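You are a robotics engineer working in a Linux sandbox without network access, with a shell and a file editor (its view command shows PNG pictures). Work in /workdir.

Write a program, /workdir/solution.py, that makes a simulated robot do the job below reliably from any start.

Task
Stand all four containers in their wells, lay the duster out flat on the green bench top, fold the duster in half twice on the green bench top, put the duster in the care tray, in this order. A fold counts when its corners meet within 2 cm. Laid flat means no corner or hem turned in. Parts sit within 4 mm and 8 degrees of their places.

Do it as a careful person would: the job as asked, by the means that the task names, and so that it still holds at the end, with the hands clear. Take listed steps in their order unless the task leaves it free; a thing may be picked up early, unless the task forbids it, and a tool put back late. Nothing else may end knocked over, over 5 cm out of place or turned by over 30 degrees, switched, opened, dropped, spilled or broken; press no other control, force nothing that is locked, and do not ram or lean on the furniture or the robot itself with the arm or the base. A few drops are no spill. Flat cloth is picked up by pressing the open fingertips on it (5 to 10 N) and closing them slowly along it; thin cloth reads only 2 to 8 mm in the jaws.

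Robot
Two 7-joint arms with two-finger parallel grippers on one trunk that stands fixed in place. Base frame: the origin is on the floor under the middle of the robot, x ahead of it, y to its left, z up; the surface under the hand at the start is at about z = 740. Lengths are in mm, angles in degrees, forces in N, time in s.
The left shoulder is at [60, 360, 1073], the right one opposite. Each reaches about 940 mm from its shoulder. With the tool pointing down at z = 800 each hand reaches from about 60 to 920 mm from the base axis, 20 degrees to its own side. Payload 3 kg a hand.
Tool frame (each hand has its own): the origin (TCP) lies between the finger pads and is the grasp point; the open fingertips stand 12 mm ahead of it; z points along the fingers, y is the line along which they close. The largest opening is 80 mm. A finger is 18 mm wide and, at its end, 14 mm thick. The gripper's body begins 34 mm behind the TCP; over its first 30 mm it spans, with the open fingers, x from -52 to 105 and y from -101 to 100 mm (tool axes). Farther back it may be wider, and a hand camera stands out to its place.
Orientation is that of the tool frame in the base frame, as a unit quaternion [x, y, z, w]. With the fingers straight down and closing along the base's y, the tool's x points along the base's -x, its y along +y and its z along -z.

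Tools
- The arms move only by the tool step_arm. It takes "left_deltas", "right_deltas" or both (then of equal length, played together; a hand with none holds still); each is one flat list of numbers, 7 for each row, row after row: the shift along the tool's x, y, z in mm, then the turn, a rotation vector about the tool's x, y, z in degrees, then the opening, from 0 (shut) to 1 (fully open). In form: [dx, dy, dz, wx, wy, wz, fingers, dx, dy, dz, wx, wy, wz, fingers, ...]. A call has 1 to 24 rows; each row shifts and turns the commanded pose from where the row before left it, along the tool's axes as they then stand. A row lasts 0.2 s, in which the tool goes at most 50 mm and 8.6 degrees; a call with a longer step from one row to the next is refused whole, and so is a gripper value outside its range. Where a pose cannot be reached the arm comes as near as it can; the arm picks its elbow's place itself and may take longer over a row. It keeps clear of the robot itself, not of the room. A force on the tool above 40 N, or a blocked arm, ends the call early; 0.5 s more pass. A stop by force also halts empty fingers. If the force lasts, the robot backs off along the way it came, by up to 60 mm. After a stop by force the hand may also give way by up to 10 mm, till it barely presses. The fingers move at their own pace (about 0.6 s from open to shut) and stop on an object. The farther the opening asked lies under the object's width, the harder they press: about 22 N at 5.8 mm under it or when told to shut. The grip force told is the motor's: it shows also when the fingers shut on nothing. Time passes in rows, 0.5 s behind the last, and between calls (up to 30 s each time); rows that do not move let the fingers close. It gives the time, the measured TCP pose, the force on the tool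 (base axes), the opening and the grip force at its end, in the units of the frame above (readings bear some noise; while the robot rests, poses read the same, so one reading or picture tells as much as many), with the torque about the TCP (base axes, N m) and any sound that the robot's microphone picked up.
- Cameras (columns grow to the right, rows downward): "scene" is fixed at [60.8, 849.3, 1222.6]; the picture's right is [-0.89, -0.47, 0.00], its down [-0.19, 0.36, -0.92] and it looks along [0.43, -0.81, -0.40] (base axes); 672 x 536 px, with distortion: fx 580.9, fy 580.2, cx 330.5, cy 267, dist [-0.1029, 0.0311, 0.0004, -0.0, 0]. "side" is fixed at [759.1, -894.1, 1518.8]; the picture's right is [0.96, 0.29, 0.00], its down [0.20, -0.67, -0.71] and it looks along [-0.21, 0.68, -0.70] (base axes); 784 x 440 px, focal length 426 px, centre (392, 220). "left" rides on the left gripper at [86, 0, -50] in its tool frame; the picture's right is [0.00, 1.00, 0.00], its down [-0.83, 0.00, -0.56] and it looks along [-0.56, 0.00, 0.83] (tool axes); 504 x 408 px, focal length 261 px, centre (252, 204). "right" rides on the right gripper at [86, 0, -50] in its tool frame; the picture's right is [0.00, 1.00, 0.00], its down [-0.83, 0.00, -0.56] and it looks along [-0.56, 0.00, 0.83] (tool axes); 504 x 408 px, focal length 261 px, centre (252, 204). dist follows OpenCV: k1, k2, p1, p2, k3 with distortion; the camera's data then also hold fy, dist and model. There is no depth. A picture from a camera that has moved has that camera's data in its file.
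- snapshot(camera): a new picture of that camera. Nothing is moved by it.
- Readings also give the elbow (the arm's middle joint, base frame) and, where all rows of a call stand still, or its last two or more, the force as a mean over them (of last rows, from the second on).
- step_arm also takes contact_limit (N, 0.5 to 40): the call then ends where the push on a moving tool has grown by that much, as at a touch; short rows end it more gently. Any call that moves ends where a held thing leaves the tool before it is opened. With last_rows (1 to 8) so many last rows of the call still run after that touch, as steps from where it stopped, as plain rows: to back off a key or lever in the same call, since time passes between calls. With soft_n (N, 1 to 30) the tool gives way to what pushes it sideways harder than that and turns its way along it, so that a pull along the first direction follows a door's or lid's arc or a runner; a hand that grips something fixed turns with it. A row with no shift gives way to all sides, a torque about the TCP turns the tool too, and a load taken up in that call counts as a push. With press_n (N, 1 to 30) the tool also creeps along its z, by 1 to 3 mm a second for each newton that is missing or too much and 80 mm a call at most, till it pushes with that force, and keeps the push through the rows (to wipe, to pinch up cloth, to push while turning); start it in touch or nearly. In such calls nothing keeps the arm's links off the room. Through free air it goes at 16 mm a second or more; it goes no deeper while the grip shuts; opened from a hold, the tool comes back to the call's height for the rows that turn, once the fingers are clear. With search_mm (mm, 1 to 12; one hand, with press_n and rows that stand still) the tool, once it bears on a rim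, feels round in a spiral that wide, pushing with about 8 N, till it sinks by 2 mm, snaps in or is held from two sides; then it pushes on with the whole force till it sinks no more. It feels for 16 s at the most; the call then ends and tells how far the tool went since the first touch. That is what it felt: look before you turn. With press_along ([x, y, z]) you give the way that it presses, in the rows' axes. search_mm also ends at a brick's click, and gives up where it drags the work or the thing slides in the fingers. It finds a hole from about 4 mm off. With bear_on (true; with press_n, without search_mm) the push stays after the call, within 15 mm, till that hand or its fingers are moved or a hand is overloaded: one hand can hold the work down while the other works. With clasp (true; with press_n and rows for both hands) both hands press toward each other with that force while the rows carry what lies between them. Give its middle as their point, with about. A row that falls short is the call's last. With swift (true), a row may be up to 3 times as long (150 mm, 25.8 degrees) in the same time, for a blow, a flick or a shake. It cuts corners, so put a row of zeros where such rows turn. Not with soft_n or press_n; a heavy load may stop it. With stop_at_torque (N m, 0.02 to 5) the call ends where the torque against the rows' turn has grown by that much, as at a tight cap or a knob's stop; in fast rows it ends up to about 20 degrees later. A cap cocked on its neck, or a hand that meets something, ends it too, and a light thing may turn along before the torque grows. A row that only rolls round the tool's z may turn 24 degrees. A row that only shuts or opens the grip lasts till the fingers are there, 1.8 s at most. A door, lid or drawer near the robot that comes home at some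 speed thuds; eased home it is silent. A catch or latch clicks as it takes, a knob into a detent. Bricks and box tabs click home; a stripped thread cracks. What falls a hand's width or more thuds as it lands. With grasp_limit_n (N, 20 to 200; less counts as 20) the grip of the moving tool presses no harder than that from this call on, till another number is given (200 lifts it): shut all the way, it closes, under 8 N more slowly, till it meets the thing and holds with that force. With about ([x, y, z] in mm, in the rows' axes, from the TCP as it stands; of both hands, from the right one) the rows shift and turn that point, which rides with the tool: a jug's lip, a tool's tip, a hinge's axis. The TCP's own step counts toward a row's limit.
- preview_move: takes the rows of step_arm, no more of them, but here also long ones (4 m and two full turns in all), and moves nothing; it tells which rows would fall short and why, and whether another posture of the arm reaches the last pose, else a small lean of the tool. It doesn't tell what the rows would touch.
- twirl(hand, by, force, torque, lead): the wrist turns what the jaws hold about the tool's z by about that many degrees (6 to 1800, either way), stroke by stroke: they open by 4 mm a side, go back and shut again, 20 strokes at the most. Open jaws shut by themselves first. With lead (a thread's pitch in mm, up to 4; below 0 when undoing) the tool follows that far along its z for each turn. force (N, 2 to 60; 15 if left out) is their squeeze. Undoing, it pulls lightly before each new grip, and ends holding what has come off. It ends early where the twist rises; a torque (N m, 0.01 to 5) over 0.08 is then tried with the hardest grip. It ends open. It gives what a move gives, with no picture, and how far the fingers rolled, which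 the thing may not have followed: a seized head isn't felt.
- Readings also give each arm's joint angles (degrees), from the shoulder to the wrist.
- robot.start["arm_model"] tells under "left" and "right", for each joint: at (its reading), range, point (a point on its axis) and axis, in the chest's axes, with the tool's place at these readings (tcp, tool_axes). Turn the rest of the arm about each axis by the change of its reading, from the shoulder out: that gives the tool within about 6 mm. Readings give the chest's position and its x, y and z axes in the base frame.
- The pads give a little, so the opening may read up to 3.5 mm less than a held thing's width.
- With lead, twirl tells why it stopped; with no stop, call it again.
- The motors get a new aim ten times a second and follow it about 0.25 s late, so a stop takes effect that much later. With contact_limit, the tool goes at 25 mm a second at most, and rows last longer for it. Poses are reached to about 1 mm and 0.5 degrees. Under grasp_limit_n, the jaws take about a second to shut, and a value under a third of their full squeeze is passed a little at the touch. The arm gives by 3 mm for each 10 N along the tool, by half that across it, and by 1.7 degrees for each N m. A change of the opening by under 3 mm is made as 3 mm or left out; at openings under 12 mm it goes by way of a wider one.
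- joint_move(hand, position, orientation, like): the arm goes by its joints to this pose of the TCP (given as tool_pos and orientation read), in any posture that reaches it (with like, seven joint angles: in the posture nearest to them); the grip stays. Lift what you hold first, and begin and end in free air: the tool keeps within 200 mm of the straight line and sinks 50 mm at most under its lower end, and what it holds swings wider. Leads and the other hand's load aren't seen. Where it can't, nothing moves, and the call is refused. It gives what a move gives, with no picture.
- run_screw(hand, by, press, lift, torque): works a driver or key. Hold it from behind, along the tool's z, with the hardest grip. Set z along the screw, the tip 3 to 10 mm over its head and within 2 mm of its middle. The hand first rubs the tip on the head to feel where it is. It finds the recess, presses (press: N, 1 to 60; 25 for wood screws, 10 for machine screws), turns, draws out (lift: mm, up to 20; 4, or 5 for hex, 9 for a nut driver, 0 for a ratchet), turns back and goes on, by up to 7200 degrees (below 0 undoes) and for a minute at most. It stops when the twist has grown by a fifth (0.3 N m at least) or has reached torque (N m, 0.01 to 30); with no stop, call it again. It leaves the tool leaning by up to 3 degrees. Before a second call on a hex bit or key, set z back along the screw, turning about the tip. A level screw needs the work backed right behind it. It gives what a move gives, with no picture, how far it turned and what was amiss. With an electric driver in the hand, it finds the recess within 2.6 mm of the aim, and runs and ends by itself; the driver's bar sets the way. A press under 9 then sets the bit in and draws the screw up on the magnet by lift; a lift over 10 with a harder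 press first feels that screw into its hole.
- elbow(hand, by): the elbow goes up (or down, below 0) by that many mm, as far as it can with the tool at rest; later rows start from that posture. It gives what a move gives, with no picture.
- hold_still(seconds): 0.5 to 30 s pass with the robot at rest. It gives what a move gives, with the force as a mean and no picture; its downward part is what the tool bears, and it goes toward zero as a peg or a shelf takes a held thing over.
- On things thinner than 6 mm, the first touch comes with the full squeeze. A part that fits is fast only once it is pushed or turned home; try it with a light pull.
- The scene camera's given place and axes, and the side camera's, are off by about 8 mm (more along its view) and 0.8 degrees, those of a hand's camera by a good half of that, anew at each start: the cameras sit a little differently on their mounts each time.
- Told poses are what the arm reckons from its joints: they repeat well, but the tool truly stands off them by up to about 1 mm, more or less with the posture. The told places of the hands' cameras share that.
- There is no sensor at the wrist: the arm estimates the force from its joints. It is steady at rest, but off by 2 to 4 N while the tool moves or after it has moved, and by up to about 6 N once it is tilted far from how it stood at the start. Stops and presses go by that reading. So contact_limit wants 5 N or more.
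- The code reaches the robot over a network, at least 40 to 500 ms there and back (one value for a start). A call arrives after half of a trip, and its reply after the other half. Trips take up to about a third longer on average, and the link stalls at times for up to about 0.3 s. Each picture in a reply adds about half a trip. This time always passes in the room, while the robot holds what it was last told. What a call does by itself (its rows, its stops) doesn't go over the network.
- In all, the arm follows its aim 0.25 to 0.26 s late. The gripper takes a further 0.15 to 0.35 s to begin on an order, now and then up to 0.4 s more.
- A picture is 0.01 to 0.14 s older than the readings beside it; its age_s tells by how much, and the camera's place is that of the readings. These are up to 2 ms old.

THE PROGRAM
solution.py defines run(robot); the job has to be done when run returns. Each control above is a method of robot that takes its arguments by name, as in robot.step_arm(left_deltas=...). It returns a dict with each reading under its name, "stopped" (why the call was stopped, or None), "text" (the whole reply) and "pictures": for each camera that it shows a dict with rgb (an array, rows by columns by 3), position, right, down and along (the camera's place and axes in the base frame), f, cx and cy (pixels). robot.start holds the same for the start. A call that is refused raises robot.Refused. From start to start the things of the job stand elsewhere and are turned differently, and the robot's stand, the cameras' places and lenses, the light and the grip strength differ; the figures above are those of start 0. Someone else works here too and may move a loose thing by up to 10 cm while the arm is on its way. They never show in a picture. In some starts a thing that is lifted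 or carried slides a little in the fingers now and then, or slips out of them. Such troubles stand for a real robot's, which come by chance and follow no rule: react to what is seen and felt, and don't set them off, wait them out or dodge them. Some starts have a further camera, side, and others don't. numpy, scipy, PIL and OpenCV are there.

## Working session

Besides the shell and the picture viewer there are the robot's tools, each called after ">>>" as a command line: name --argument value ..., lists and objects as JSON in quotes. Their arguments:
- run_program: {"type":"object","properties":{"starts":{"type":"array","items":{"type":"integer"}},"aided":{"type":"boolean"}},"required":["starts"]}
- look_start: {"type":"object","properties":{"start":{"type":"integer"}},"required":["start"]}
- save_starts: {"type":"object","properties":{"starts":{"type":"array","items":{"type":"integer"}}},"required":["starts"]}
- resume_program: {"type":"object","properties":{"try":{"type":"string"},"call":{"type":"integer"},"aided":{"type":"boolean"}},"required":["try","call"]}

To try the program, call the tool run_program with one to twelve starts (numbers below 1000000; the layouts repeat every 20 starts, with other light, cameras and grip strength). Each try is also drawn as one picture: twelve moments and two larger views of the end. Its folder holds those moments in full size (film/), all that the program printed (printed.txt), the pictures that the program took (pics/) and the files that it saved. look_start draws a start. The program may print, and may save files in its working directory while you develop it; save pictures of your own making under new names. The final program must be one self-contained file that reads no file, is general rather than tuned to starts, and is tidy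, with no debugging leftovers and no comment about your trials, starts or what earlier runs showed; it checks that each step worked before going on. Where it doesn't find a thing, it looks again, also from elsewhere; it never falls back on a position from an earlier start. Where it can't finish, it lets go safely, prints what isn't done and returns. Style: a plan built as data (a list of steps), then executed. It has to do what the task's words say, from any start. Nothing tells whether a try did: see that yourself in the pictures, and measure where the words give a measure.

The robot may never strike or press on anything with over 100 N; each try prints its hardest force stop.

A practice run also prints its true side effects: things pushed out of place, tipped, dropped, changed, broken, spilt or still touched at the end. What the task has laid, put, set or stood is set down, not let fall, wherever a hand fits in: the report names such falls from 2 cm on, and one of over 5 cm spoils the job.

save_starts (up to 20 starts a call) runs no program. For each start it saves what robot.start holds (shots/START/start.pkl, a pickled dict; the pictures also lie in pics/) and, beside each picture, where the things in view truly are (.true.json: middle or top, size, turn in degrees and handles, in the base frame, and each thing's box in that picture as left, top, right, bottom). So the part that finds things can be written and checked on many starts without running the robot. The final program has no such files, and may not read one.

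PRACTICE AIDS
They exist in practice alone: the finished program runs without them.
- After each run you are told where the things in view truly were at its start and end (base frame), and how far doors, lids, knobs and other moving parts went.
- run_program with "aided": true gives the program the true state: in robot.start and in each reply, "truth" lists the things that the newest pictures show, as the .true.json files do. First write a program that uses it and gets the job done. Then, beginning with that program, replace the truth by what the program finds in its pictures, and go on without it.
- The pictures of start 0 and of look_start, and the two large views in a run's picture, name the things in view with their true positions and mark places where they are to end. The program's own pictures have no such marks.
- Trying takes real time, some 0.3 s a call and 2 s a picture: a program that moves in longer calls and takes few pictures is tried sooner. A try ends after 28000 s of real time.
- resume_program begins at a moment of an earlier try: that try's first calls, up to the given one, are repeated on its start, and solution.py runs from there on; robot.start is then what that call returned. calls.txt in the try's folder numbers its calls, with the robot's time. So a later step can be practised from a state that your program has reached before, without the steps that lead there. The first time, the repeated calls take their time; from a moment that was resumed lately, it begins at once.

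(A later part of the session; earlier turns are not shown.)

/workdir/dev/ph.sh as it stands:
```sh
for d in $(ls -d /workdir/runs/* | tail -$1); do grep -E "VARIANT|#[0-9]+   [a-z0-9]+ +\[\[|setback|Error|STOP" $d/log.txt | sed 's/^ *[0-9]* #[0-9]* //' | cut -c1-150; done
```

>>> resume_program --try "091_start91" --call 355 --aided true

```text
start 91: the program ran to its end; ended at 723 s after 16 calls; force stops 0; side effects: ca cloth is still touched; picture: runs/094_start91/film.png
truly, at the start (base frame, mm): light oil bottle middle [458.0, 221.0, 790.0], turned 30.0 degrees; metal polish pot middle [669.0, 98.0, 766.0], turned 154.0 degrees; grease tub middle [362.0, 103.0, 770.0], turned 163.0 degrees; wax stick middle [516.0, 335.0, 771.0], turned 111.0 degrees; duster middle [474.0, -82.0, 761.0], its own corners [[478.0, -98.0, 741.0], [426.0, 14.0, 745.0], [416.0, -124.0, 751.0], [545.0, -225.0, 741.0]], 27% lying open; green bench top top [510.0, -85.0, 740.0], turned 90.0 degrees; care tray top [404.0, -400.0, 748.0], turned 90.0 degrees; light switch rocker middle [784.0, 200.0, 1193.0], turned to 7.0 degrees (shut -7.0, open 7.0); care tray middle [435.0, -400.0, 754.0], turned -90.0 degrees; door lever middle [822.0, 561.0, 1021.0], turned to -0.0 degrees (shut 0.0, open 40.0)
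truly, at the end (base frame, mm): light oil bottle middle [548.0, -316.0, 798.0], turned 43.0 degrees; metal polish pot middle [549.0, -377.0, 774.0], turned -131.0 degrees; grease tub middle [549.0, -440.0, 778.0], turned -122.0 degrees; wax stick middle [549.0, -491.0, 779.0], turned -129.0 degrees; duster middle [431.0, 10.0, 760.0], its own corners [[435.0, 66.0, 824.0], [525.0, 91.0, 742.0], [522.0, 94.0, 742.0], [435.0, 58.0, 844.0]], 30% lying open; green bench top top [510.0, -85.0, 740.0], turned 90.0 degrees; care tray top [402.0, -400.0, 748.0], turned 90.0 degrees; care tray middle [433.0, -401.0, 754.0], turned -90.0 degrees
truly, parts that move: light switch rocker turns from -7 (shut) to 7 (open) degrees: 7 at the start, 7 to 7 on the way, 7 at the end; door lever turns from 0 (shut) to 40 (open) degrees: -0 at the start, -0 to -0 on the way, -0 at the end
last done: fold the duster in half again; setbacks 0; end 723s real 59s cpu 2
```

>>> resume_program --try "091_start91" --call 355 --aided true

```text
start 91: the program ran to its end; ended at 712 s after 8 calls; force stops 0; side effects: none; picture: runs/095_start91/film.png
truly, at the start (base frame, mm): light oil bottle middle [458.0, 221.0, 790.0], turned 30.0 degrees; metal polish pot middle [669.0, 98.0, 766.0], turned 154.0 degrees; grease tub middle [362.0, 103.0, 770.0], turned 163.0 degrees; wax stick middle [516.0, 335.0, 771.0], turned 111.0 degrees; duster middle [474.0, -82.0, 761.0], its own corners [[478.0, -98.0, 741.0], [426.0, 14.0, 745.0], [416.0, -124.0, 751.0], [545.0, -225.0, 741.0]], 27% lying open; green bench top top [510.0, -85.0, 740.0], turned 90.0 degrees; care tray top [404.0, -400.0, 748.0], turned 90.0 degrees; light switch rocker middle [784.0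, 200.0, 1193.0], turned to 7.0 degrees (shut -7.0, open 7.0); care tray middle [435.0, -400.0, 754.0], turned -90.0 degrees; door lever middle [822.0, 561.0, 1021.0], turned to -0.0 degrees (shut 0.0, open 40.0)
truly, at the end (base frame, mm): light oil bottle middle [548.0, -316.0, 798.0], turned 43.0 degrees; metal polish pot middle [549.0, -377.0, 774.0], turned -131.0 degrees; grease tub middle [549.0, -440.0, 778.0], turned -122.0 degrees; wax stick middle [549.0, -491.0, 779.0], turned -129.0 degrees; duster middle [382.0, 3.0, 741.0], its own corners [[226.0, 73.0, 738.0], [541.0, 76.0, 742.0], [541.0, 76.0, 743.0], [224.0, 75.0, 741.0]], 53% lying open; green bench top top [510.0, -85.0, 740.0], turned 90.0 degrees; care tray top [402.0, -400.0, 748.0], turned 90.0 degrees; care tray middle [433.0, -401.0, 754.0], turned -90.0 degrees
truly, parts that move: light switch rocker turns from -7 (shut) to 7 (open) degrees: 7 at the start, 7 to 7 on the way, 7 at the end; door lever turns from 0 (shut) to 40 (open) degrees: -0 at the start, -0 to -0 on the way, -0 at the end
TIME
last done: fold the duster in half; setbacks 1; end 712s real 13s cpu 1
```

```bash
cd /workdir; bash dev/ph.sh 3; ls runs/093*/ runs/093*/pics | head -40
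```

```text
VARIANT {'stages': [40, 24, 14, 0]}
  start    [[-15,77,1],[-13,75,-2],[302,78,2],[302,78,3]] [80.1, 80.1]
  behind   [[-15,77,1],[-13,75,-2],[302,78,2],[302,78,3]] [80.1, 80.1]
  under    [[2,73,30],[0,76,15],[302,78,2],[302,78,3]] [80.1, 80.1]
  w40      [[-2,68,35],[-2,74,19],[302,78,2],[302,78,4]] [40.0, 40.0]
  w24      [[-3,69,35],[-2,74,19],[302,78,2],[302,78,4]] [24.2, 24.2]
  w14      [[-2,73,30],[-2,74,20],[302,78,2],[302,78,4]] [14.1, 13.2]
  w0       [[-4,74,29],[-3,74,21],[294,87,2],[291,90,3]] [3.3, 2.6]
  at10     [[8,74,81],[10,74,73],[287,90,2],[283,93,3]] [2.6, 2.6]
  at196    [[197,73,101],[196,74,93],[287,90,2],[283,93,3]] [2.6, 2.6]
VARIANT {'h': 13}
  start    [[-15,76,1],[-13,74,-2],[302,77,2],[302,77,3]] [80.1, 80.1]
  behind   [[-15,76,1],[-13,74,-2],[302,77,2],[302,77,3]] [80.1, 80.1]
  under    [[0,71,33],[2,72,24],[302,77,2],[302,77,3]] [80.1, 80.1]
  w0       [[-6,60,38],[1,67,19],[288,92,2],[285,95,2]] [2.4, 2.2]
  at10     [[6,59,87],[11,66,67],[285,92,2],[283,95,2]] [2.4, 2.2]
  at196    [[196,59,104],[196,66,84],[286,92,2],[283,95,2]] [2.4, 2.2]
VARIANT {'tilt': 30}
  start    [[-15,77,1],[-13,75,-2],[302,78,2],[302,78,3]] [80.1, 80.1]
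== setback in 'fold the duster in half again': the left hand fell short of [233.  65. 751.]
runs/093_start91/:
calls.txt
d01.png
film
film.png
log.txt
o01.pkl
pics
printed.txt
s345.pkl
s345.png
s346.pkl
s346.png
s351.pkl
s351.png
s353.pkl
s353.png
s355.pkl
s355.png
s357.pkl
s357.png
s359.pkl
s359.png
s361.pkl
s361.png
s363.pkl
s363.png
s365.pkl
s365.png
solution.py

runs/093_start91/pics:
406_right.json
406_right.png
408_right.json
408_right.png
409_left.json
409_left.png
414_left.json
414_left.png
```

```bash
cd /workdir; python3 dev/pick.py 3 500 093:91:s353,s355,s357,s359,s361,s363 2>&1 | tail -3; cat dev/pick.py; cat runs/093_start91/calls.txt | tail -22 | cut -c1-150
```

```text
import sys,glob
from PIL import Image, ImageDraw
# pick.py ncols size run:start:n,n,n ...
n,S=int(sys.argv[1]),int(sys.argv[2]); ims=[]
for a in sys.argv[3:]:
    r,s,ks=a.split(':')
    for k in ks.split(','):
        f=f'/workdir/runs/{int(r):03d}_start{s}/'+(f'd{int(k):02d}.png' if k[0].isdigit() else k+'.png')
        im=Image.open(glob.glob(f)[0]).convert('RGB'); im=im.resize((S*im.width//im.height,S),Image.LANCZOS); ImageDraw.Draw(im).text((3,3),f'{s}:{k}',fill=(255,0,0)); ims.append(im)
rows=[ims[i:i+n] for i in range(0,len(ims),n)]
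M=Image.new('RGB',(max(sum(i.width for i in r) for r in rows),S*len(rows)))
for y,r in enumerate(rows):
    x=0
    for im in r: M.paste(im,(x,y*S)); x+=im.width
M.save('/workdir/dev/v.png')
356 693.5 s step_arm
357 693.6 s snapshot
358 694.2 s snapshot
359 698.0 s step_arm
360 703.8 s joint_move
361 707.2 s joint_move
362 710.2 s step_arm
363 710.3 s snapshot
364 713.5 s step_arm
365 713.6 s snapshot
366 717.1 s step_arm
367 717.2 s snapshot
368 719.6 s step_arm
369 719.7 s snapshot
370 722.8 s step_arm
371 723.0 s snapshot
372 725.4 s step_arm
373 725.5 s snapshot
374 727.2 s step_arm
375 727.3 s snapshot
376 730.7 s step_arm
377 730.8 s snapshot
```

View /workdir/dev/v.png

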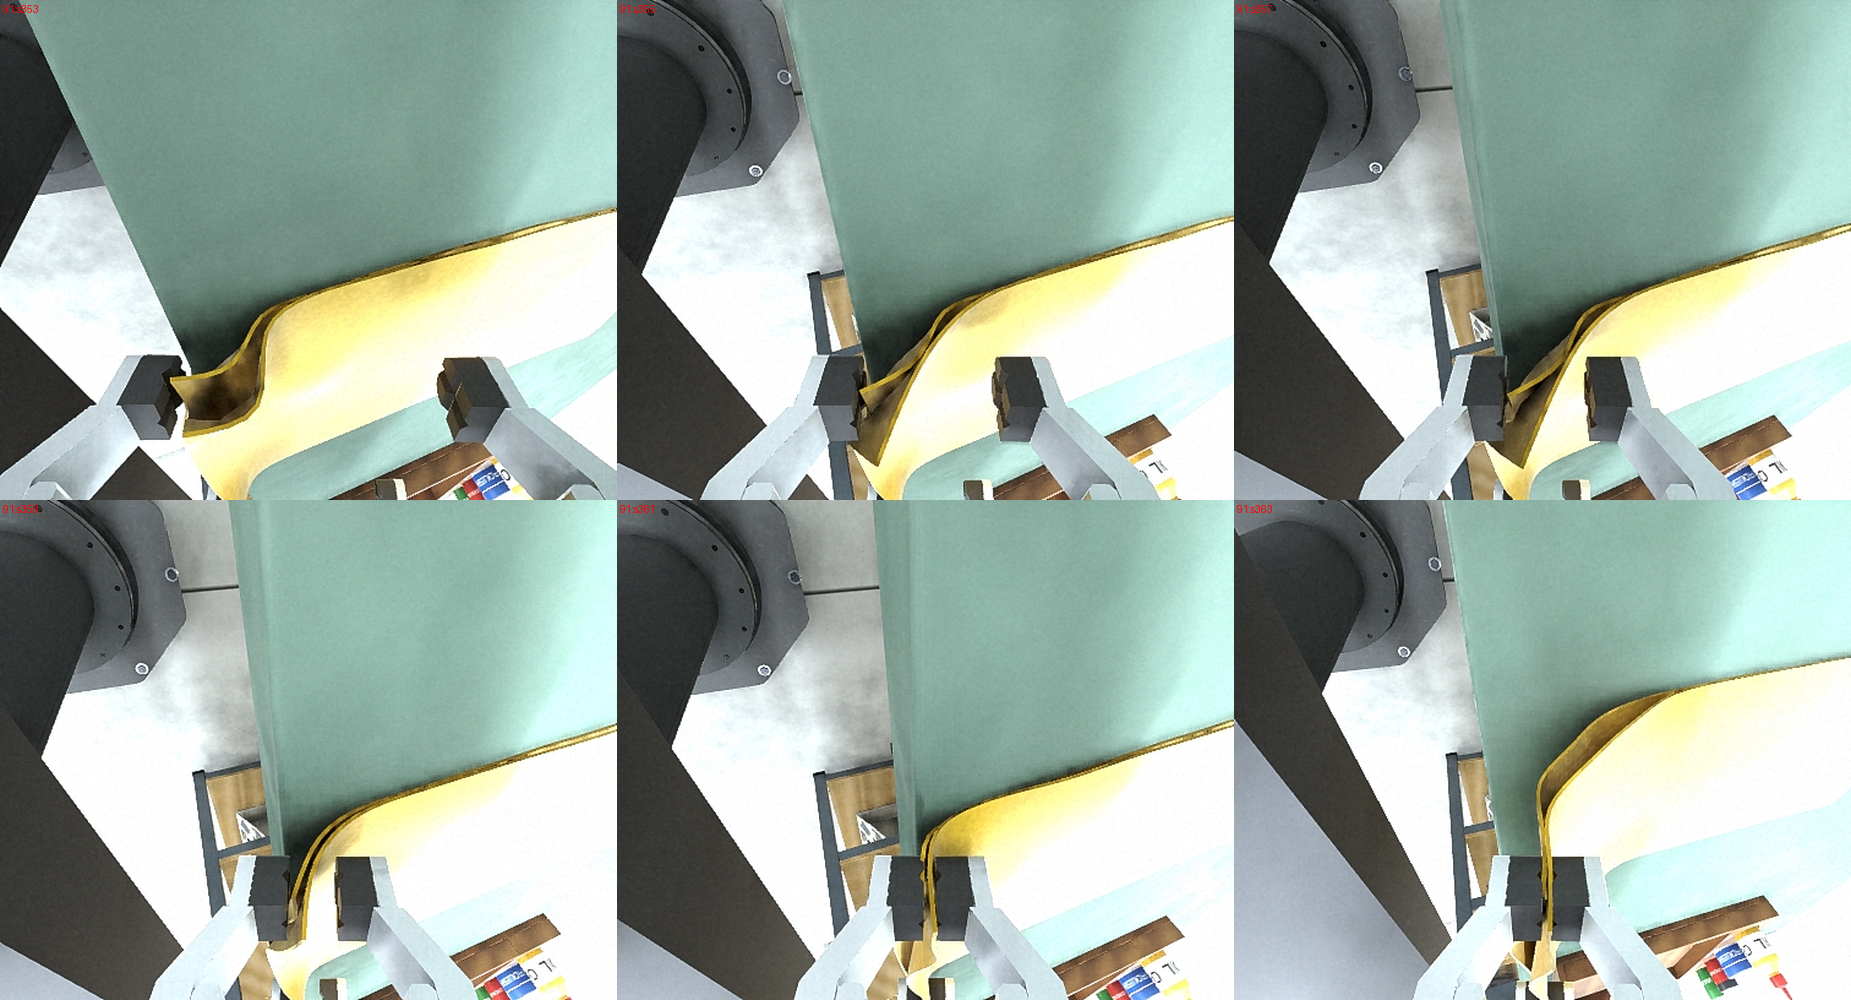

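```bash
cd /workdir; ls runs/092_start91/*.png; python3 dev/pick.py 3 500 092:91:s353,s355,s357 094:91:s353,s355,s357
```

```text
runs/092_start91/d01.png
runs/092_start91/film.png
runs/092_start91/s345.png
runs/092_start91/s346.png
runs/092_start91/s351.png
runs/092_start91/s353.png
runs/092_start91/s355.png
runs/092_start91/s357.png
runs/092_start91/s359.png
```

View /workdir/dev/v.png

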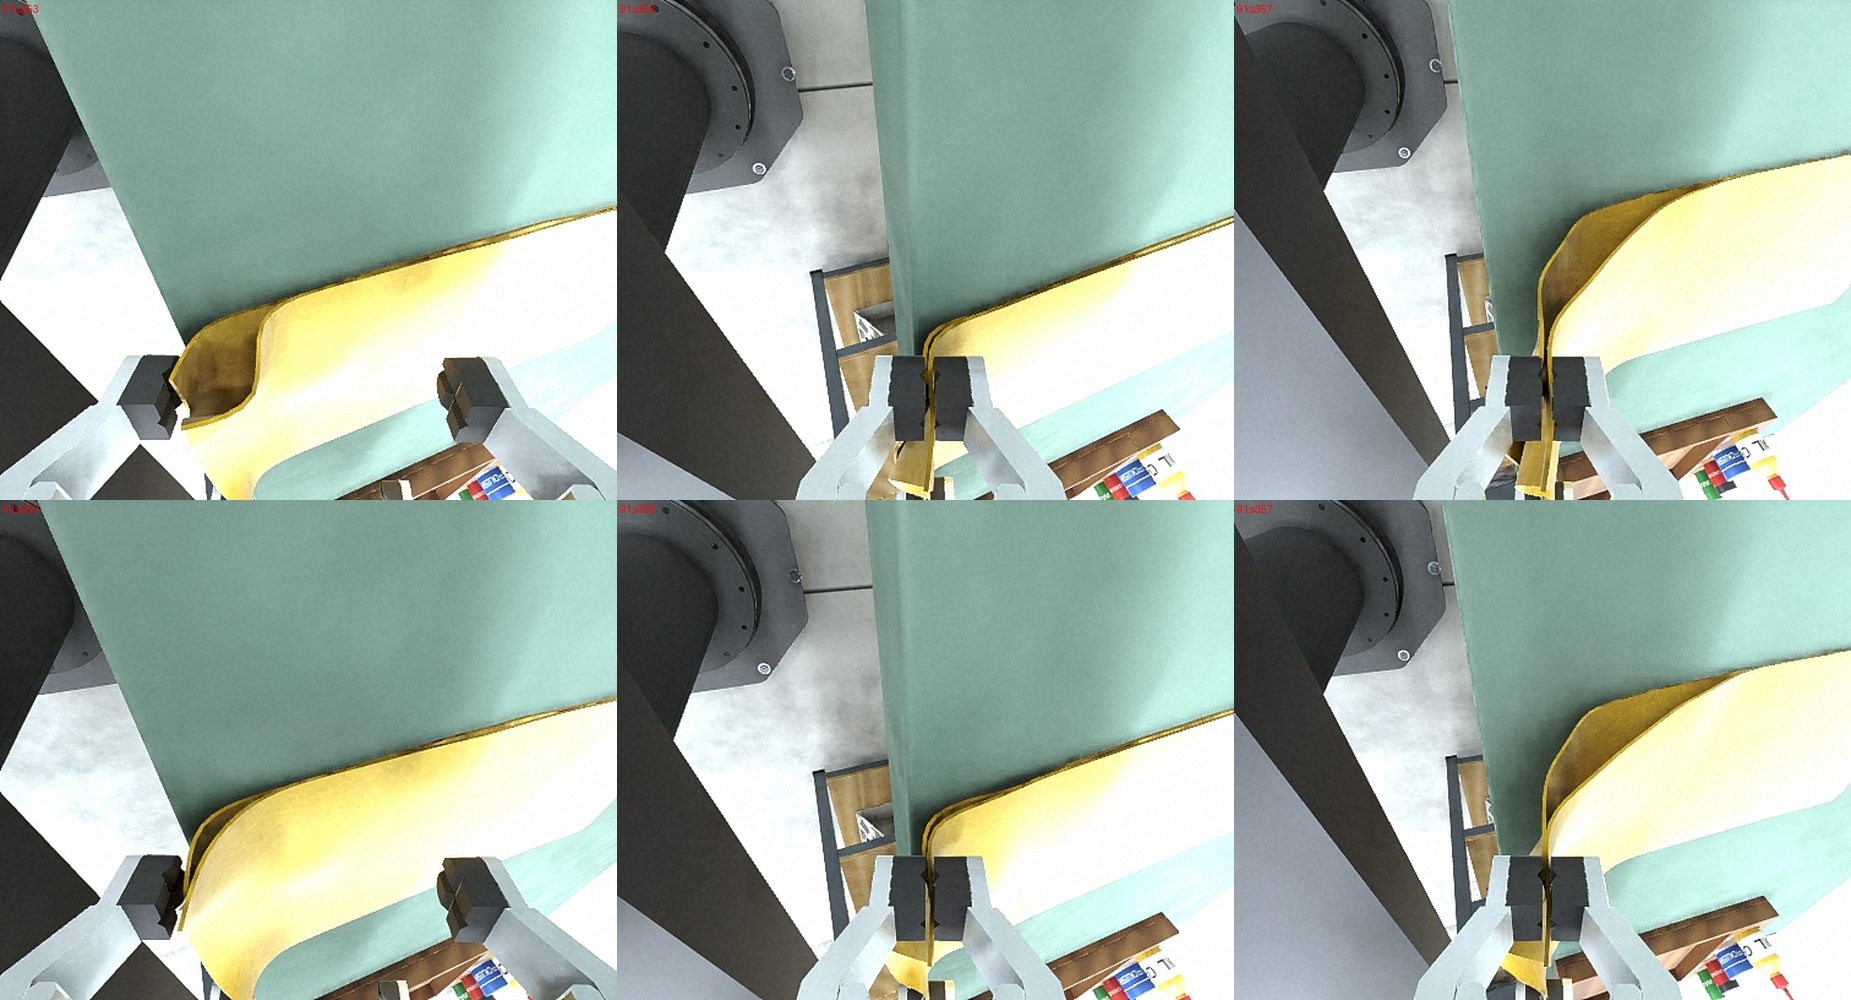

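```bash
cd /workdir; echo '[{"stages":[14,0]}, {"stages":[24,14,0]}, {"stages":[40,24,14,0],"h":11}, {"stages":[24,14,8,0]}, {"stages":[40,24,14,0],"x":-3}, {"stages":[40,24,14,0]}]' > dev/variants.json; echo 0 > dev/counter; grep -n "def play" -A32 src/e_arms.py | head -80
```

```text
67:    def play(self, tracks, **options):
68-        """Run whole poses, one for each row and hand; gives the reason if the robot stopped early."""
69-        rows = {}
70-        for hand, track in tracks.items():
71-            rows[hand] = [[*a.attitude.inv().apply(b.place - a.place),
72-                           *(a.attitude.inv() * b.attitude).as_rotvec(degrees=True), b.opening / FULL_OPENING]
73-                          for a, b in zip([self.pose(hand)] + track, track)]
74-        for first in range(0, len(track), 24):
75-            deltas = {hand + "_deltas": np.ravel(rows[hand][first:first + 24]).tolist() for hand in rows}
76-            stopped = self.call("step_arm", **deltas, **options)["stopped"]
77-            self.opening.update({hand: tracks[hand][:first + 24][-1].opening for hand in tracks})
78-            if stopped:
79-                return stopped
80-        return None
81-
82-    def off_wall(self, pose):
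83-        """The pose drawn back as far as it takes to clear the wall, and higher up what is mounted on it."""
84-        room = np.interp(pose.place[2], (TRAVEL_Z, TRAVEL_Z + 150), (4, 30))
85-        return pose.shifted([min(self.wall - room - pose.place[0] - pose.attitude.apply(HULL)[:, 0].max(), 0), 0, 0])
86-
87-    def tracks(self, ways, step, rest):
88-        """Cut the hands' ways into rows; the ways' legs are run together."""
89-        tracks = {hand: [self.pose(hand)] for hand in ways}
90-        for leg in zip(*ways.values()):
91-            ends, rows = {}, 0
92-            for hand, wish in zip(ways, leg):
93-                start = tracks[hand][-1]
94-                ends[hand] = Pose(*(old if new is None else new for old, new in zip(vars(start).values(), vars(wish).values())))
95-                tenth = between(hand, start, ends[hand], 0.1)
96-                rows = max(rows, norm(ends[hand].place - start.place) / step, ends[hand].opening != start.opening,
97-                           np.degrees((start.attitude.inv() * tenth.attitude).magnitude()) * 10 / 7.8)
98-            shares = np.linspace(0, 1, int(np.ceil(rows - 1e-6)) + 1)[1:]
99-            for hand in ways:
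```

>>> resume_program --try "091_start91" --call 355 --aided true

```text
start 91: the program ran to its end; ended at 725 s after 18 calls; force stops 0; side effects: ca cloth is still touched; picture: runs/096_start91/film.png
truly, at the start (base frame, mm): light oil bottle middle [458.0, 221.0, 790.0], turned 30.0 degrees; metal polish pot middle [669.0, 98.0, 766.0], turned 154.0 degrees; grease tub middle [362.0, 103.0, 770.0], turned 163.0 degrees; wax stick middle [516.0, 335.0, 771.0], turned 111.0 degrees; duster middle [474.0, -82.0, 761.0], its own corners [[478.0, -98.0, 741.0], [426.0, 14.0, 745.0], [416.0, -124.0, 751.0], [545.0, -225.0, 741.0]], 27% lying open; green bench top top [510.0, -85.0, 740.0], turned 90.0 degrees; care tray top [404.0, -400.0, 748.0], turned 90.0 degrees; light switch rocker middle [784.0, 200.0, 1193.0], turned to 7.0 degrees (shut -7.0, open 7.0); care tray middle [435.0, -400.0, 754.0], turned -90.0 degrees; door lever middle [822.0, 561.0, 1021.0], turned to -0.0 degrees (shut 0.0, open 40.0)
truly, at the end (base frame, mm): light oil bottle middle [548.0, -316.0, 798.0], turned 43.0 degrees; metal polish pot middle [549.0, -377.0, 774.0], turned -131.0 degrees; grease tub middle [549.0, -440.0, 778.0], turned -122.0 degrees; wax stick middle [549.0, -491.0, 779.0], turned -129.0 degrees; duster middle [431.0, 8.0, 761.0], its own corners [[435.0, 73.0, 831.0], [527.0, 86.0, 742.0], [521.0, 90.0, 743.0], [436.0, 73.0, 841.0]], 30% lying open; green bench top top [510.0, -85.0, 740.0], turned 90.0 degrees; care tray top [402.0, -400.0, 748.0], turned 90.0 degrees; care tray middle [433.0, -401.0, 754.0], turned -90.0 degrees
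truly, parts that move: light switch rocker turns from -7 (shut) to 7 (open) degrees: 7 at the start, 7 to 7 on the way, 7 at the end; door lever turns from 0 (shut) to 40 (open) degrees: -0 at the start, -0 to -0 on the way, -0 at the end
last done: fold the duster in half again; setbacks 0; end 725s real 57s cpu 2
```

>>> resume_program --try "091_start91" --call 355 --aided true

```text
start 91: the program ran to its end; ended at 729 s after 20 calls; force stops 0; side effects: ca cloth is still touched; picture: runs/097_start91/film.png
truly, at the start (base frame, mm): light oil bottle middle [458.0, 221.0, 790.0], turned 30.0 degrees; metal polish pot middle [669.0, 98.0, 766.0], turned 154.0 degrees; grease tub middle [362.0, 103.0, 770.0], turned 163.0 degrees; wax stick middle [516.0, 335.0, 771.0], turned 111.0 degrees; duster middle [474.0, -82.0, 761.0], its own corners [[478.0, -98.0, 741.0], [426.0, 14.0, 745.0], [416.0, -124.0, 751.0], [545.0, -225.0, 741.0]], 27% lying open; green bench top top [510.0, -85.0, 740.0], turned 90.0 degrees; care tray top [404.0, -400.0, 748.0], turned 90.0 degrees; light switch rocker middle [784.0, 200.0, 1193.0], turned to 7.0 degrees (shut -7.0, open 7.0); care tray middle [435.0, -400.0, 754.0], turned -90.0 degrees; door lever middle [822.0, 561.0, 1021.0], turned to -0.0 degrees (shut 0.0, open 40.0)
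truly, at the end (base frame, mm): light oil bottle middle [548.0, -316.0, 798.0], turned 43.0 degrees; metal polish pot middle [549.0, -377.0, 774.0], turned -131.0 degrees; grease tub middle [549.0, -440.0, 778.0], turned -122.0 degrees; wax stick middle [549.0, -491.0, 779.0], turned -129.0 degrees; duster middle [430.0, 6.0, 761.0], its own corners [[435.0, 71.0, 833.0], [527.0, 84.0, 742.0], [522.0, 88.0, 743.0], [436.0, 72.0, 841.0]], 30% lying open; green bench top top [510.0, -85.0, 740.0], turned 90.0 degrees; care tray top [402.0, -400.0, 748.0], turned 90.0 degrees; care tray middle [433.0, -401.0, 754.0], turned -90.0 degrees
truly, parts that move: light switch rocker turns from -7 (shut) to 7 (open) degrees: 7 at the start, 7 to 7 on the way, 7 at the end; door lever turns from 0 (shut) to 40 (open) degrees: -0 at the start, -0 to -0 on the way, -0 at the end
last done: fold the duster in half again; setbacks 0; end 728s real 61s cpu 3
```

>>> resume_program --try "091_start91" --call 355 --aided true

```text
start 91: the program ran to its end; ended at 730 s after 22 calls; force stops 0; side effects: ca cloth is still touched; picture: runs/098_start91/film.png
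truly, at the start (base frame, mm): light oil bottle middle [458.0, 221.0, 790.0], turned 30.0 degrees; metal polish pot middle [669.0, 98.0, 766.0], turned 154.0 degrees; grease tub middle [362.0, 103.0, 770.0], turned 163.0 degrees; wax stick middle [516.0, 335.0, 771.0], turned 111.0 degrees; duster middle [474.0, -82.0, 761.0], its own corners [[478.0, -98.0, 741.0], [426.0, 14.0, 745.0], [416.0, -124.0, 751.0], [545.0, -225.0, 741.0]], 27% lying open; green bench top top [510.0, -85.0, 740.0], turned 90.0 degrees; care tray top [404.0, -400.0, 748.0], turned 90.0 degrees; light switch rocker middle [784.0, 200.0, 1193.0], turned to 7.0 degrees (shut -7.0, open 7.0); care tray middle [435.0, -400.0, 754.0], turned -90.0 degrees; door lever middle [822.0, 561.0, 1021.0], turned to -0.0 degrees (shut 0.0, open 40.0)
truly, at the end (base frame, mm): light oil bottle middle [548.0, -316.0, 798.0], turned 43.0 degrees; metal polish pot middle [549.0, -377.0, 774.0], turned -131.0 degrees; grease tub middle [549.0, -440.0, 778.0], turned -122.0 degrees; wax stick middle [549.0, -491.0, 779.0], turned -129.0 degrees; duster middle [429.0, 8.0, 761.0], its own corners [[436.0, 71.0, 831.0], [525.0, 88.0, 742.0], [521.0, 91.0, 743.0], [436.0, 71.0, 841.0]], 30% lying open; green bench top top [510.0, -85.0, 740.0], turned 90.0 degrees; care tray top [402.0, -400.0, 748.0], turned 90.0 degrees; care tray middle [433.0, -401.0, 754.0], turned -90.0 degrees
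truly, parts that move: light switch rocker turns from -7 (shut) to 7 (open) degrees: 7 at the start, 7 to 7 on the way, 7 at the end; door lever turns from 0 (shut) to 40 (open) degrees: -0 at the start, -0 to -0 on the way, -0 at the end
last done: fold the duster in half again; setbacks 0; end 730s real 62s cpu 2
```

>>> resume_program --try "091_start91" --call 355 --aided true

```text
start 91: the program ran to its end; ended at 733 s after 22 calls; force stops 0; side effects: ca cloth is still touched; picture: runs/099_start91/film.png
truly, at the start (base frame, mm): light oil bottle middle [458.0, 221.0, 790.0], turned 30.0 degrees; metal polish pot middle [669.0, 98.0, 766.0], turned 154.0 degrees; grease tub middle [362.0, 103.0, 770.0], turned 163.0 degrees; wax stick middle [516.0, 335.0, 771.0], turned 111.0 degrees; duster middle [474.0, -82.0, 761.0], its own corners [[478.0, -98.0, 741.0], [426.0, 14.0, 745.0], [416.0, -124.0, 751.0], [545.0, -225.0, 741.0]], 27% lying open; green bench top top [510.0, -85.0, 740.0], turned 90.0 degrees; care tray top [404.0, -400.0, 748.0], turned 90.0 degrees; light switch rocker middle [784.0, 200.0, 1193.0], turned to 7.0 degrees (shut -7.0, open 7.0); care tray middle [435.0, -400.0, 754.0], turned -90.0 degrees; door lever middle [822.0, 561.0, 1021.0], turned to -0.0 degrees (shut 0.0, open 40.0)
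truly, at the end (base frame, mm): light oil bottle middle [548.0, -316.0, 798.0], turned 43.0 degrees; metal polish pot middle [549.0, -377.0, 774.0], turned -131.0 degrees; grease tub middle [549.0, -440.0, 778.0], turned -122.0 degrees; wax stick middle [549.0, -491.0, 779.0], turned -129.0 degrees; duster middle [430.0, 9.0, 761.0], its own corners [[435.0, 71.0, 833.0], [526.0, 87.0, 742.0], [519.0, 91.0, 743.0], [435.0, 72.0, 842.0]], 30% lying open; green bench top top [510.0, -85.0, 740.0], turned 90.0 degrees; care tray top [402.0, -400.0, 748.0], turned 90.0 degrees; care tray middle [433.0, -401.0, 754.0], turned -90.0 degrees
truly, parts that move: light switch rocker turns from -7 (shut) to 7 (open) degrees: 7 at the start, 7 to 7 on the way, 7 at the end; door lever turns from 0 (shut) to 40 (open) degrees: -0 at the start, -0 to -0 on the way, -0 at the end
last done: fold the duster in half again; setbacks 0; end 733s real 70s cpu 3
```

>>> resume_program --try "091_start91" --call 355 --aided true

```text
start 91: the program ran to its end; ended at 730 s after 22 calls; force stops 0; side effects: ca cloth is still touched; picture: runs/100_start91/film.png
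truly, at the start (base frame, mm): light oil bottle middle [458.0, 221.0, 790.0], turned 30.0 degrees; metal polish pot middle [669.0, 98.0, 766.0], turned 154.0 degrees; grease tub middle [362.0, 103.0, 770.0], turned 163.0 degrees; wax stick middle [516.0, 335.0, 771.0], turned 111.0 degrees; duster middle [474.0, -82.0, 761.0], its own corners [[478.0, -98.0, 741.0], [426.0, 14.0, 745.0], [416.0, -124.0, 751.0], [545.0, -225.0, 741.0]], 27% lying open; green bench top top [510.0, -85.0, 740.0], turned 90.0 degrees; care tray top [404.0, -400.0, 748.0], turned 90.0 degrees; light switch rocker middle [784.0, 200.0, 1193.0], turned to 7.0 degrees (shut -7.0, open 7.0); care tray middle [435.0, -400.0, 754.0], turned -90.0 degrees; door lever middle [822.0, 561.0, 1021.0], turned to -0.0 degrees (shut 0.0, open 40.0)
truly, at the end (base frame, mm): light oil bottle middle [548.0, -316.0, 798.0], turned 43.0 degrees; metal polish pot middle [549.0, -377.0, 774.0], turned -131.0 degrees; grease tub middle [549.0, -440.0, 778.0], turned -122.0 degrees; wax stick middle [549.0, -491.0, 779.0], turned -129.0 degrees; duster middle [432.0, 4.0, 760.0], its own corners [[435.0, 74.0, 831.0], [532.0, 79.0, 741.0], [533.0, 79.0, 743.0], [435.0, 75.0, 838.0]], 30% lying open; green bench top top [510.0, -85.0, 740.0], turned 90.0 degrees; care tray top [402.0, -400.0, 748.0], turned 90.0 degrees; care tray middle [433.0, -401.0, 754.0], turned -90.0 degrees
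truly, parts that move: light switch rocker turns from -7 (shut) to 7 (open) degrees: 7 at the start, 7 to 7 on the way, 7 at the end; door lever turns from 0 (shut) to 40 (open) degrees: -0 at the start, -0 to -0 on the way, -0 at the end
last done: fold the duster in half again; setbacks 0; end 730s real 60s cpu 3
```

>>> resume_program --try "091_start91" --call 355 --aided true

```text
start 91: the program ran to its end; ended at 731 s after 22 calls; force stops 0; side effects: ca cloth is still touched; picture: runs/101_start91/film.png
truly, at the start (base frame, mm): light oil bottle middle [458.0, 221.0, 790.0], turned 30.0 degrees; metal polish pot middle [669.0, 98.0, 766.0], turned 154.0 degrees; grease tub middle [362.0, 103.0, 770.0], turned 163.0 degrees; wax stick middle [516.0, 335.0, 771.0], turned 111.0 degrees; duster middle [474.0, -82.0, 761.0], its own corners [[478.0, -98.0, 741.0], [426.0, 14.0, 745.0], [416.0, -124.0, 751.0], [545.0, -225.0, 741.0]], 27% lying open; green bench top top [510.0, -85.0, 740.0], turned 90.0 degrees; care tray top [404.0, -400.0, 748.0], turned 90.0 degrees; light switch rocker middle [784.0, 200.0, 1193.0], turned to 7.0 degrees (shut -7.0, open 7.0); care tray middle [435.0, -400.0, 754.0], turned -90.0 degrees; door lever middle [822.0, 561.0, 1021.0], turned to -0.0 degrees (shut 0.0, open 40.0)
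truly, at the end (base frame, mm): light oil bottle middle [548.0, -316.0, 798.0], turned 43.0 degrees; metal polish pot middle [549.0, -377.0, 774.0], turned -131.0 degrees; grease tub middle [549.0, -440.0, 778.0], turned -122.0 degrees; wax stick middle [549.0, -491.0, 779.0], turned -129.0 degrees; duster middle [430.0, 8.0, 761.0], its own corners [[435.0, 74.0, 831.0], [526.0, 87.0, 742.0], [522.0, 90.0, 743.0], [436.0, 74.0, 840.0]], 30% lying open; green bench top top [510.0, -85.0, 740.0], turned 90.0 degrees; care tray top [402.0, -400.0, 748.0], turned 90.0 degrees; care tray middle [433.0, -401.0, 754.0], turned -90.0 degrees
truly, parts that move: light switch rocker turns from -7 (shut) to 7 (open) degrees: 7 at the start, 7 to 7 on the way, 7 at the end; door lever turns from 0 (shut) to 40 (open) degrees: -0 at the start, -0 to -0 on the way, -0 at the end
last done: fold the duster in half again; setbacks 0; end 730s real 58s cpu 3
```

```bash
cd /workdir; bash dev/ph.sh 6 | grep -v -E "start  |behind"
```

```text
VARIANT {'stages': [14, 0]}
  under    [[1,72,30],[-1,74,16],[302,77,2],[302,77,3]] [80.1, 80.1]
  w14      [[-2,71,30],[0,73,18],[302,77,2],[302,77,4]] [13.9, 13.9]
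  w0       [[-4,73,28],[-1,73,18],[298,81,2],[293,85,3]] [3.3, 2.6]
  at10     [[8,73,80],[10,73,70],[288,87,2],[282,91,3]] [2.6, 2.6]
  at196    [[197,74,101],[196,74,91],[288,87,2],[282,91,3]] [2.6, 2.6]
VARIANT {'stages': [24, 14, 0]}
  under    [[2,71,30],[0,74,16],[302,77,2],[302,77,3]] [80.1, 80.1]
  w24      [[-4,67,34],[-1,73,19],[302,77,2],[302,77,4]] [24.0, 24.2]
  w14      [[-3,72,29],[0,72,20],[302,77,2],[302,77,4]] [11.0, 14.1]
  w0       [[-4,73,27],[-2,73,19],[299,79,2],[294,83,3]] [4.2, 2.6]
  at10     [[8,72,80],[10,72,72],[288,85,2],[283,89,3]] [3.1, 2.6]
  at196    [[197,73,101],[196,72,93],[288,85,2],[283,89,3]] [3.1, 2.6]
VARIANT {'stages': [40, 24, 14, 0], 'h': 11}
  under    [[2,71,34],[-1,75,19],[302,78,2],[302,78,3]] [80.1, 80.1]
  w40      [[0,68,36],[3,71,24],[302,78,2],[302,78,3]] [40.0, 40.0]
  w24      [[-1,69,35],[2,73,22],[302,78,2],[302,78,3]] [23.8, 24.2]
  w14      [[-1,70,34],[1,72,24],[302,78,2],[302,78,3]] [13.9, 13.2]
  w0       [[-4,72,32],[-1,73,22],[294,87,2],[290,90,3]] [3.1, 2.6]
  at10     [[8,72,83],[10,73,72],[286,90,2],[282,93,3]] [2.6, 2.6]
  at196    [[197,73,101],[197,73,91],[286,90,2],[282,93,3]] [2.6, 2.6]
VARIANT {'stages': [24, 14, 8, 0]}
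  under    [[1,72,29],[0,74,16],[302,77,2],[302,77,3]] [80.1, 80.1]
  w24      [[-2,71,32],[-1,73,19],[302,77,2],[302,77,4]] [24.0, 24.2]
  w14      [[-2,72,30],[0,73,19],[302,77,2],[302,77,4]] [13.9, 13.2]
  w8       [[-2,73,29],[-2,73,19],[299,79,2],[293,83,3]] [7.7, 8.6]
  w0       [[-5,74,30],[-2,74,21],[293,86,2],[287,90,3]] [2.6, 2.4]
  at10     [[8,74,83],[9,74,74],[286,88,2],[280,92,3]] [2.6, 2.4]
  at196    [[197,73,102],[196,72,93],[287,88,2],[280,92,3]] [2.6, 2.4]
VARIANT {'stages': [40, 24, 14, 0], 'x': -3}
  under    [[-3,73,27],[-5,74,15],[302,77,2],[302,77,3]] [80.1, 80.1]
  w40      [[-4,72,30],[-5,74,18],[302,77,2],[302,77,3]] [40.0, 40.0]
  w24      [[-4,72,29],[-5,74,18],[302,77,2],[302,77,3]] [24.0, 24.0]
  w14      [[-5,73,27],[-5,73,18],[302,77,2],[302,77,3]] [14.1, 14.1]
  w0       [[-7,74,25],[-5,73,19],[298,79,1],[298,80,3]] [2.4, 2.6]
  at10     [[8,75,79],[10,74,72],[293,80,1],[293,80,3]] [2.4, 2.6]
  at196    [[197,76,98],[196,75,91],[293,80,1],[294,80,3]] [2.4, 2.6]
VARIANT {'stages': [40, 24, 14, 0]}
  under    [[1,72,29],[-1,75,16],[302,77,2],[302,77,3]] [80.1, 80.1]
  w40      [[-2,70,33],[-1,74,17],[302,77,2],[302,77,4]] [40.0, 40.0]
  w24      [[-2,70,33],[-1,73,19],[302,77,2],[302,77,4]] [23.8, 24.2]
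  w14      [[-2,72,30],[-2,73,19],[302,77,2],[302,77,4]] [13.9, 13.2]
  w0       [[-4,75,28],[-2,74,18],[297,82,2],[292,86,3]] [3.5, 2.6]
  at10     [[9,73,81],[10,73,72],[287,88,2],[283,91,3]] [2.6, 2.6]
  at196    [[197,75,100],[196,75,91],[287,88,2],[283,91,3]] [2.6, 2.6]
```

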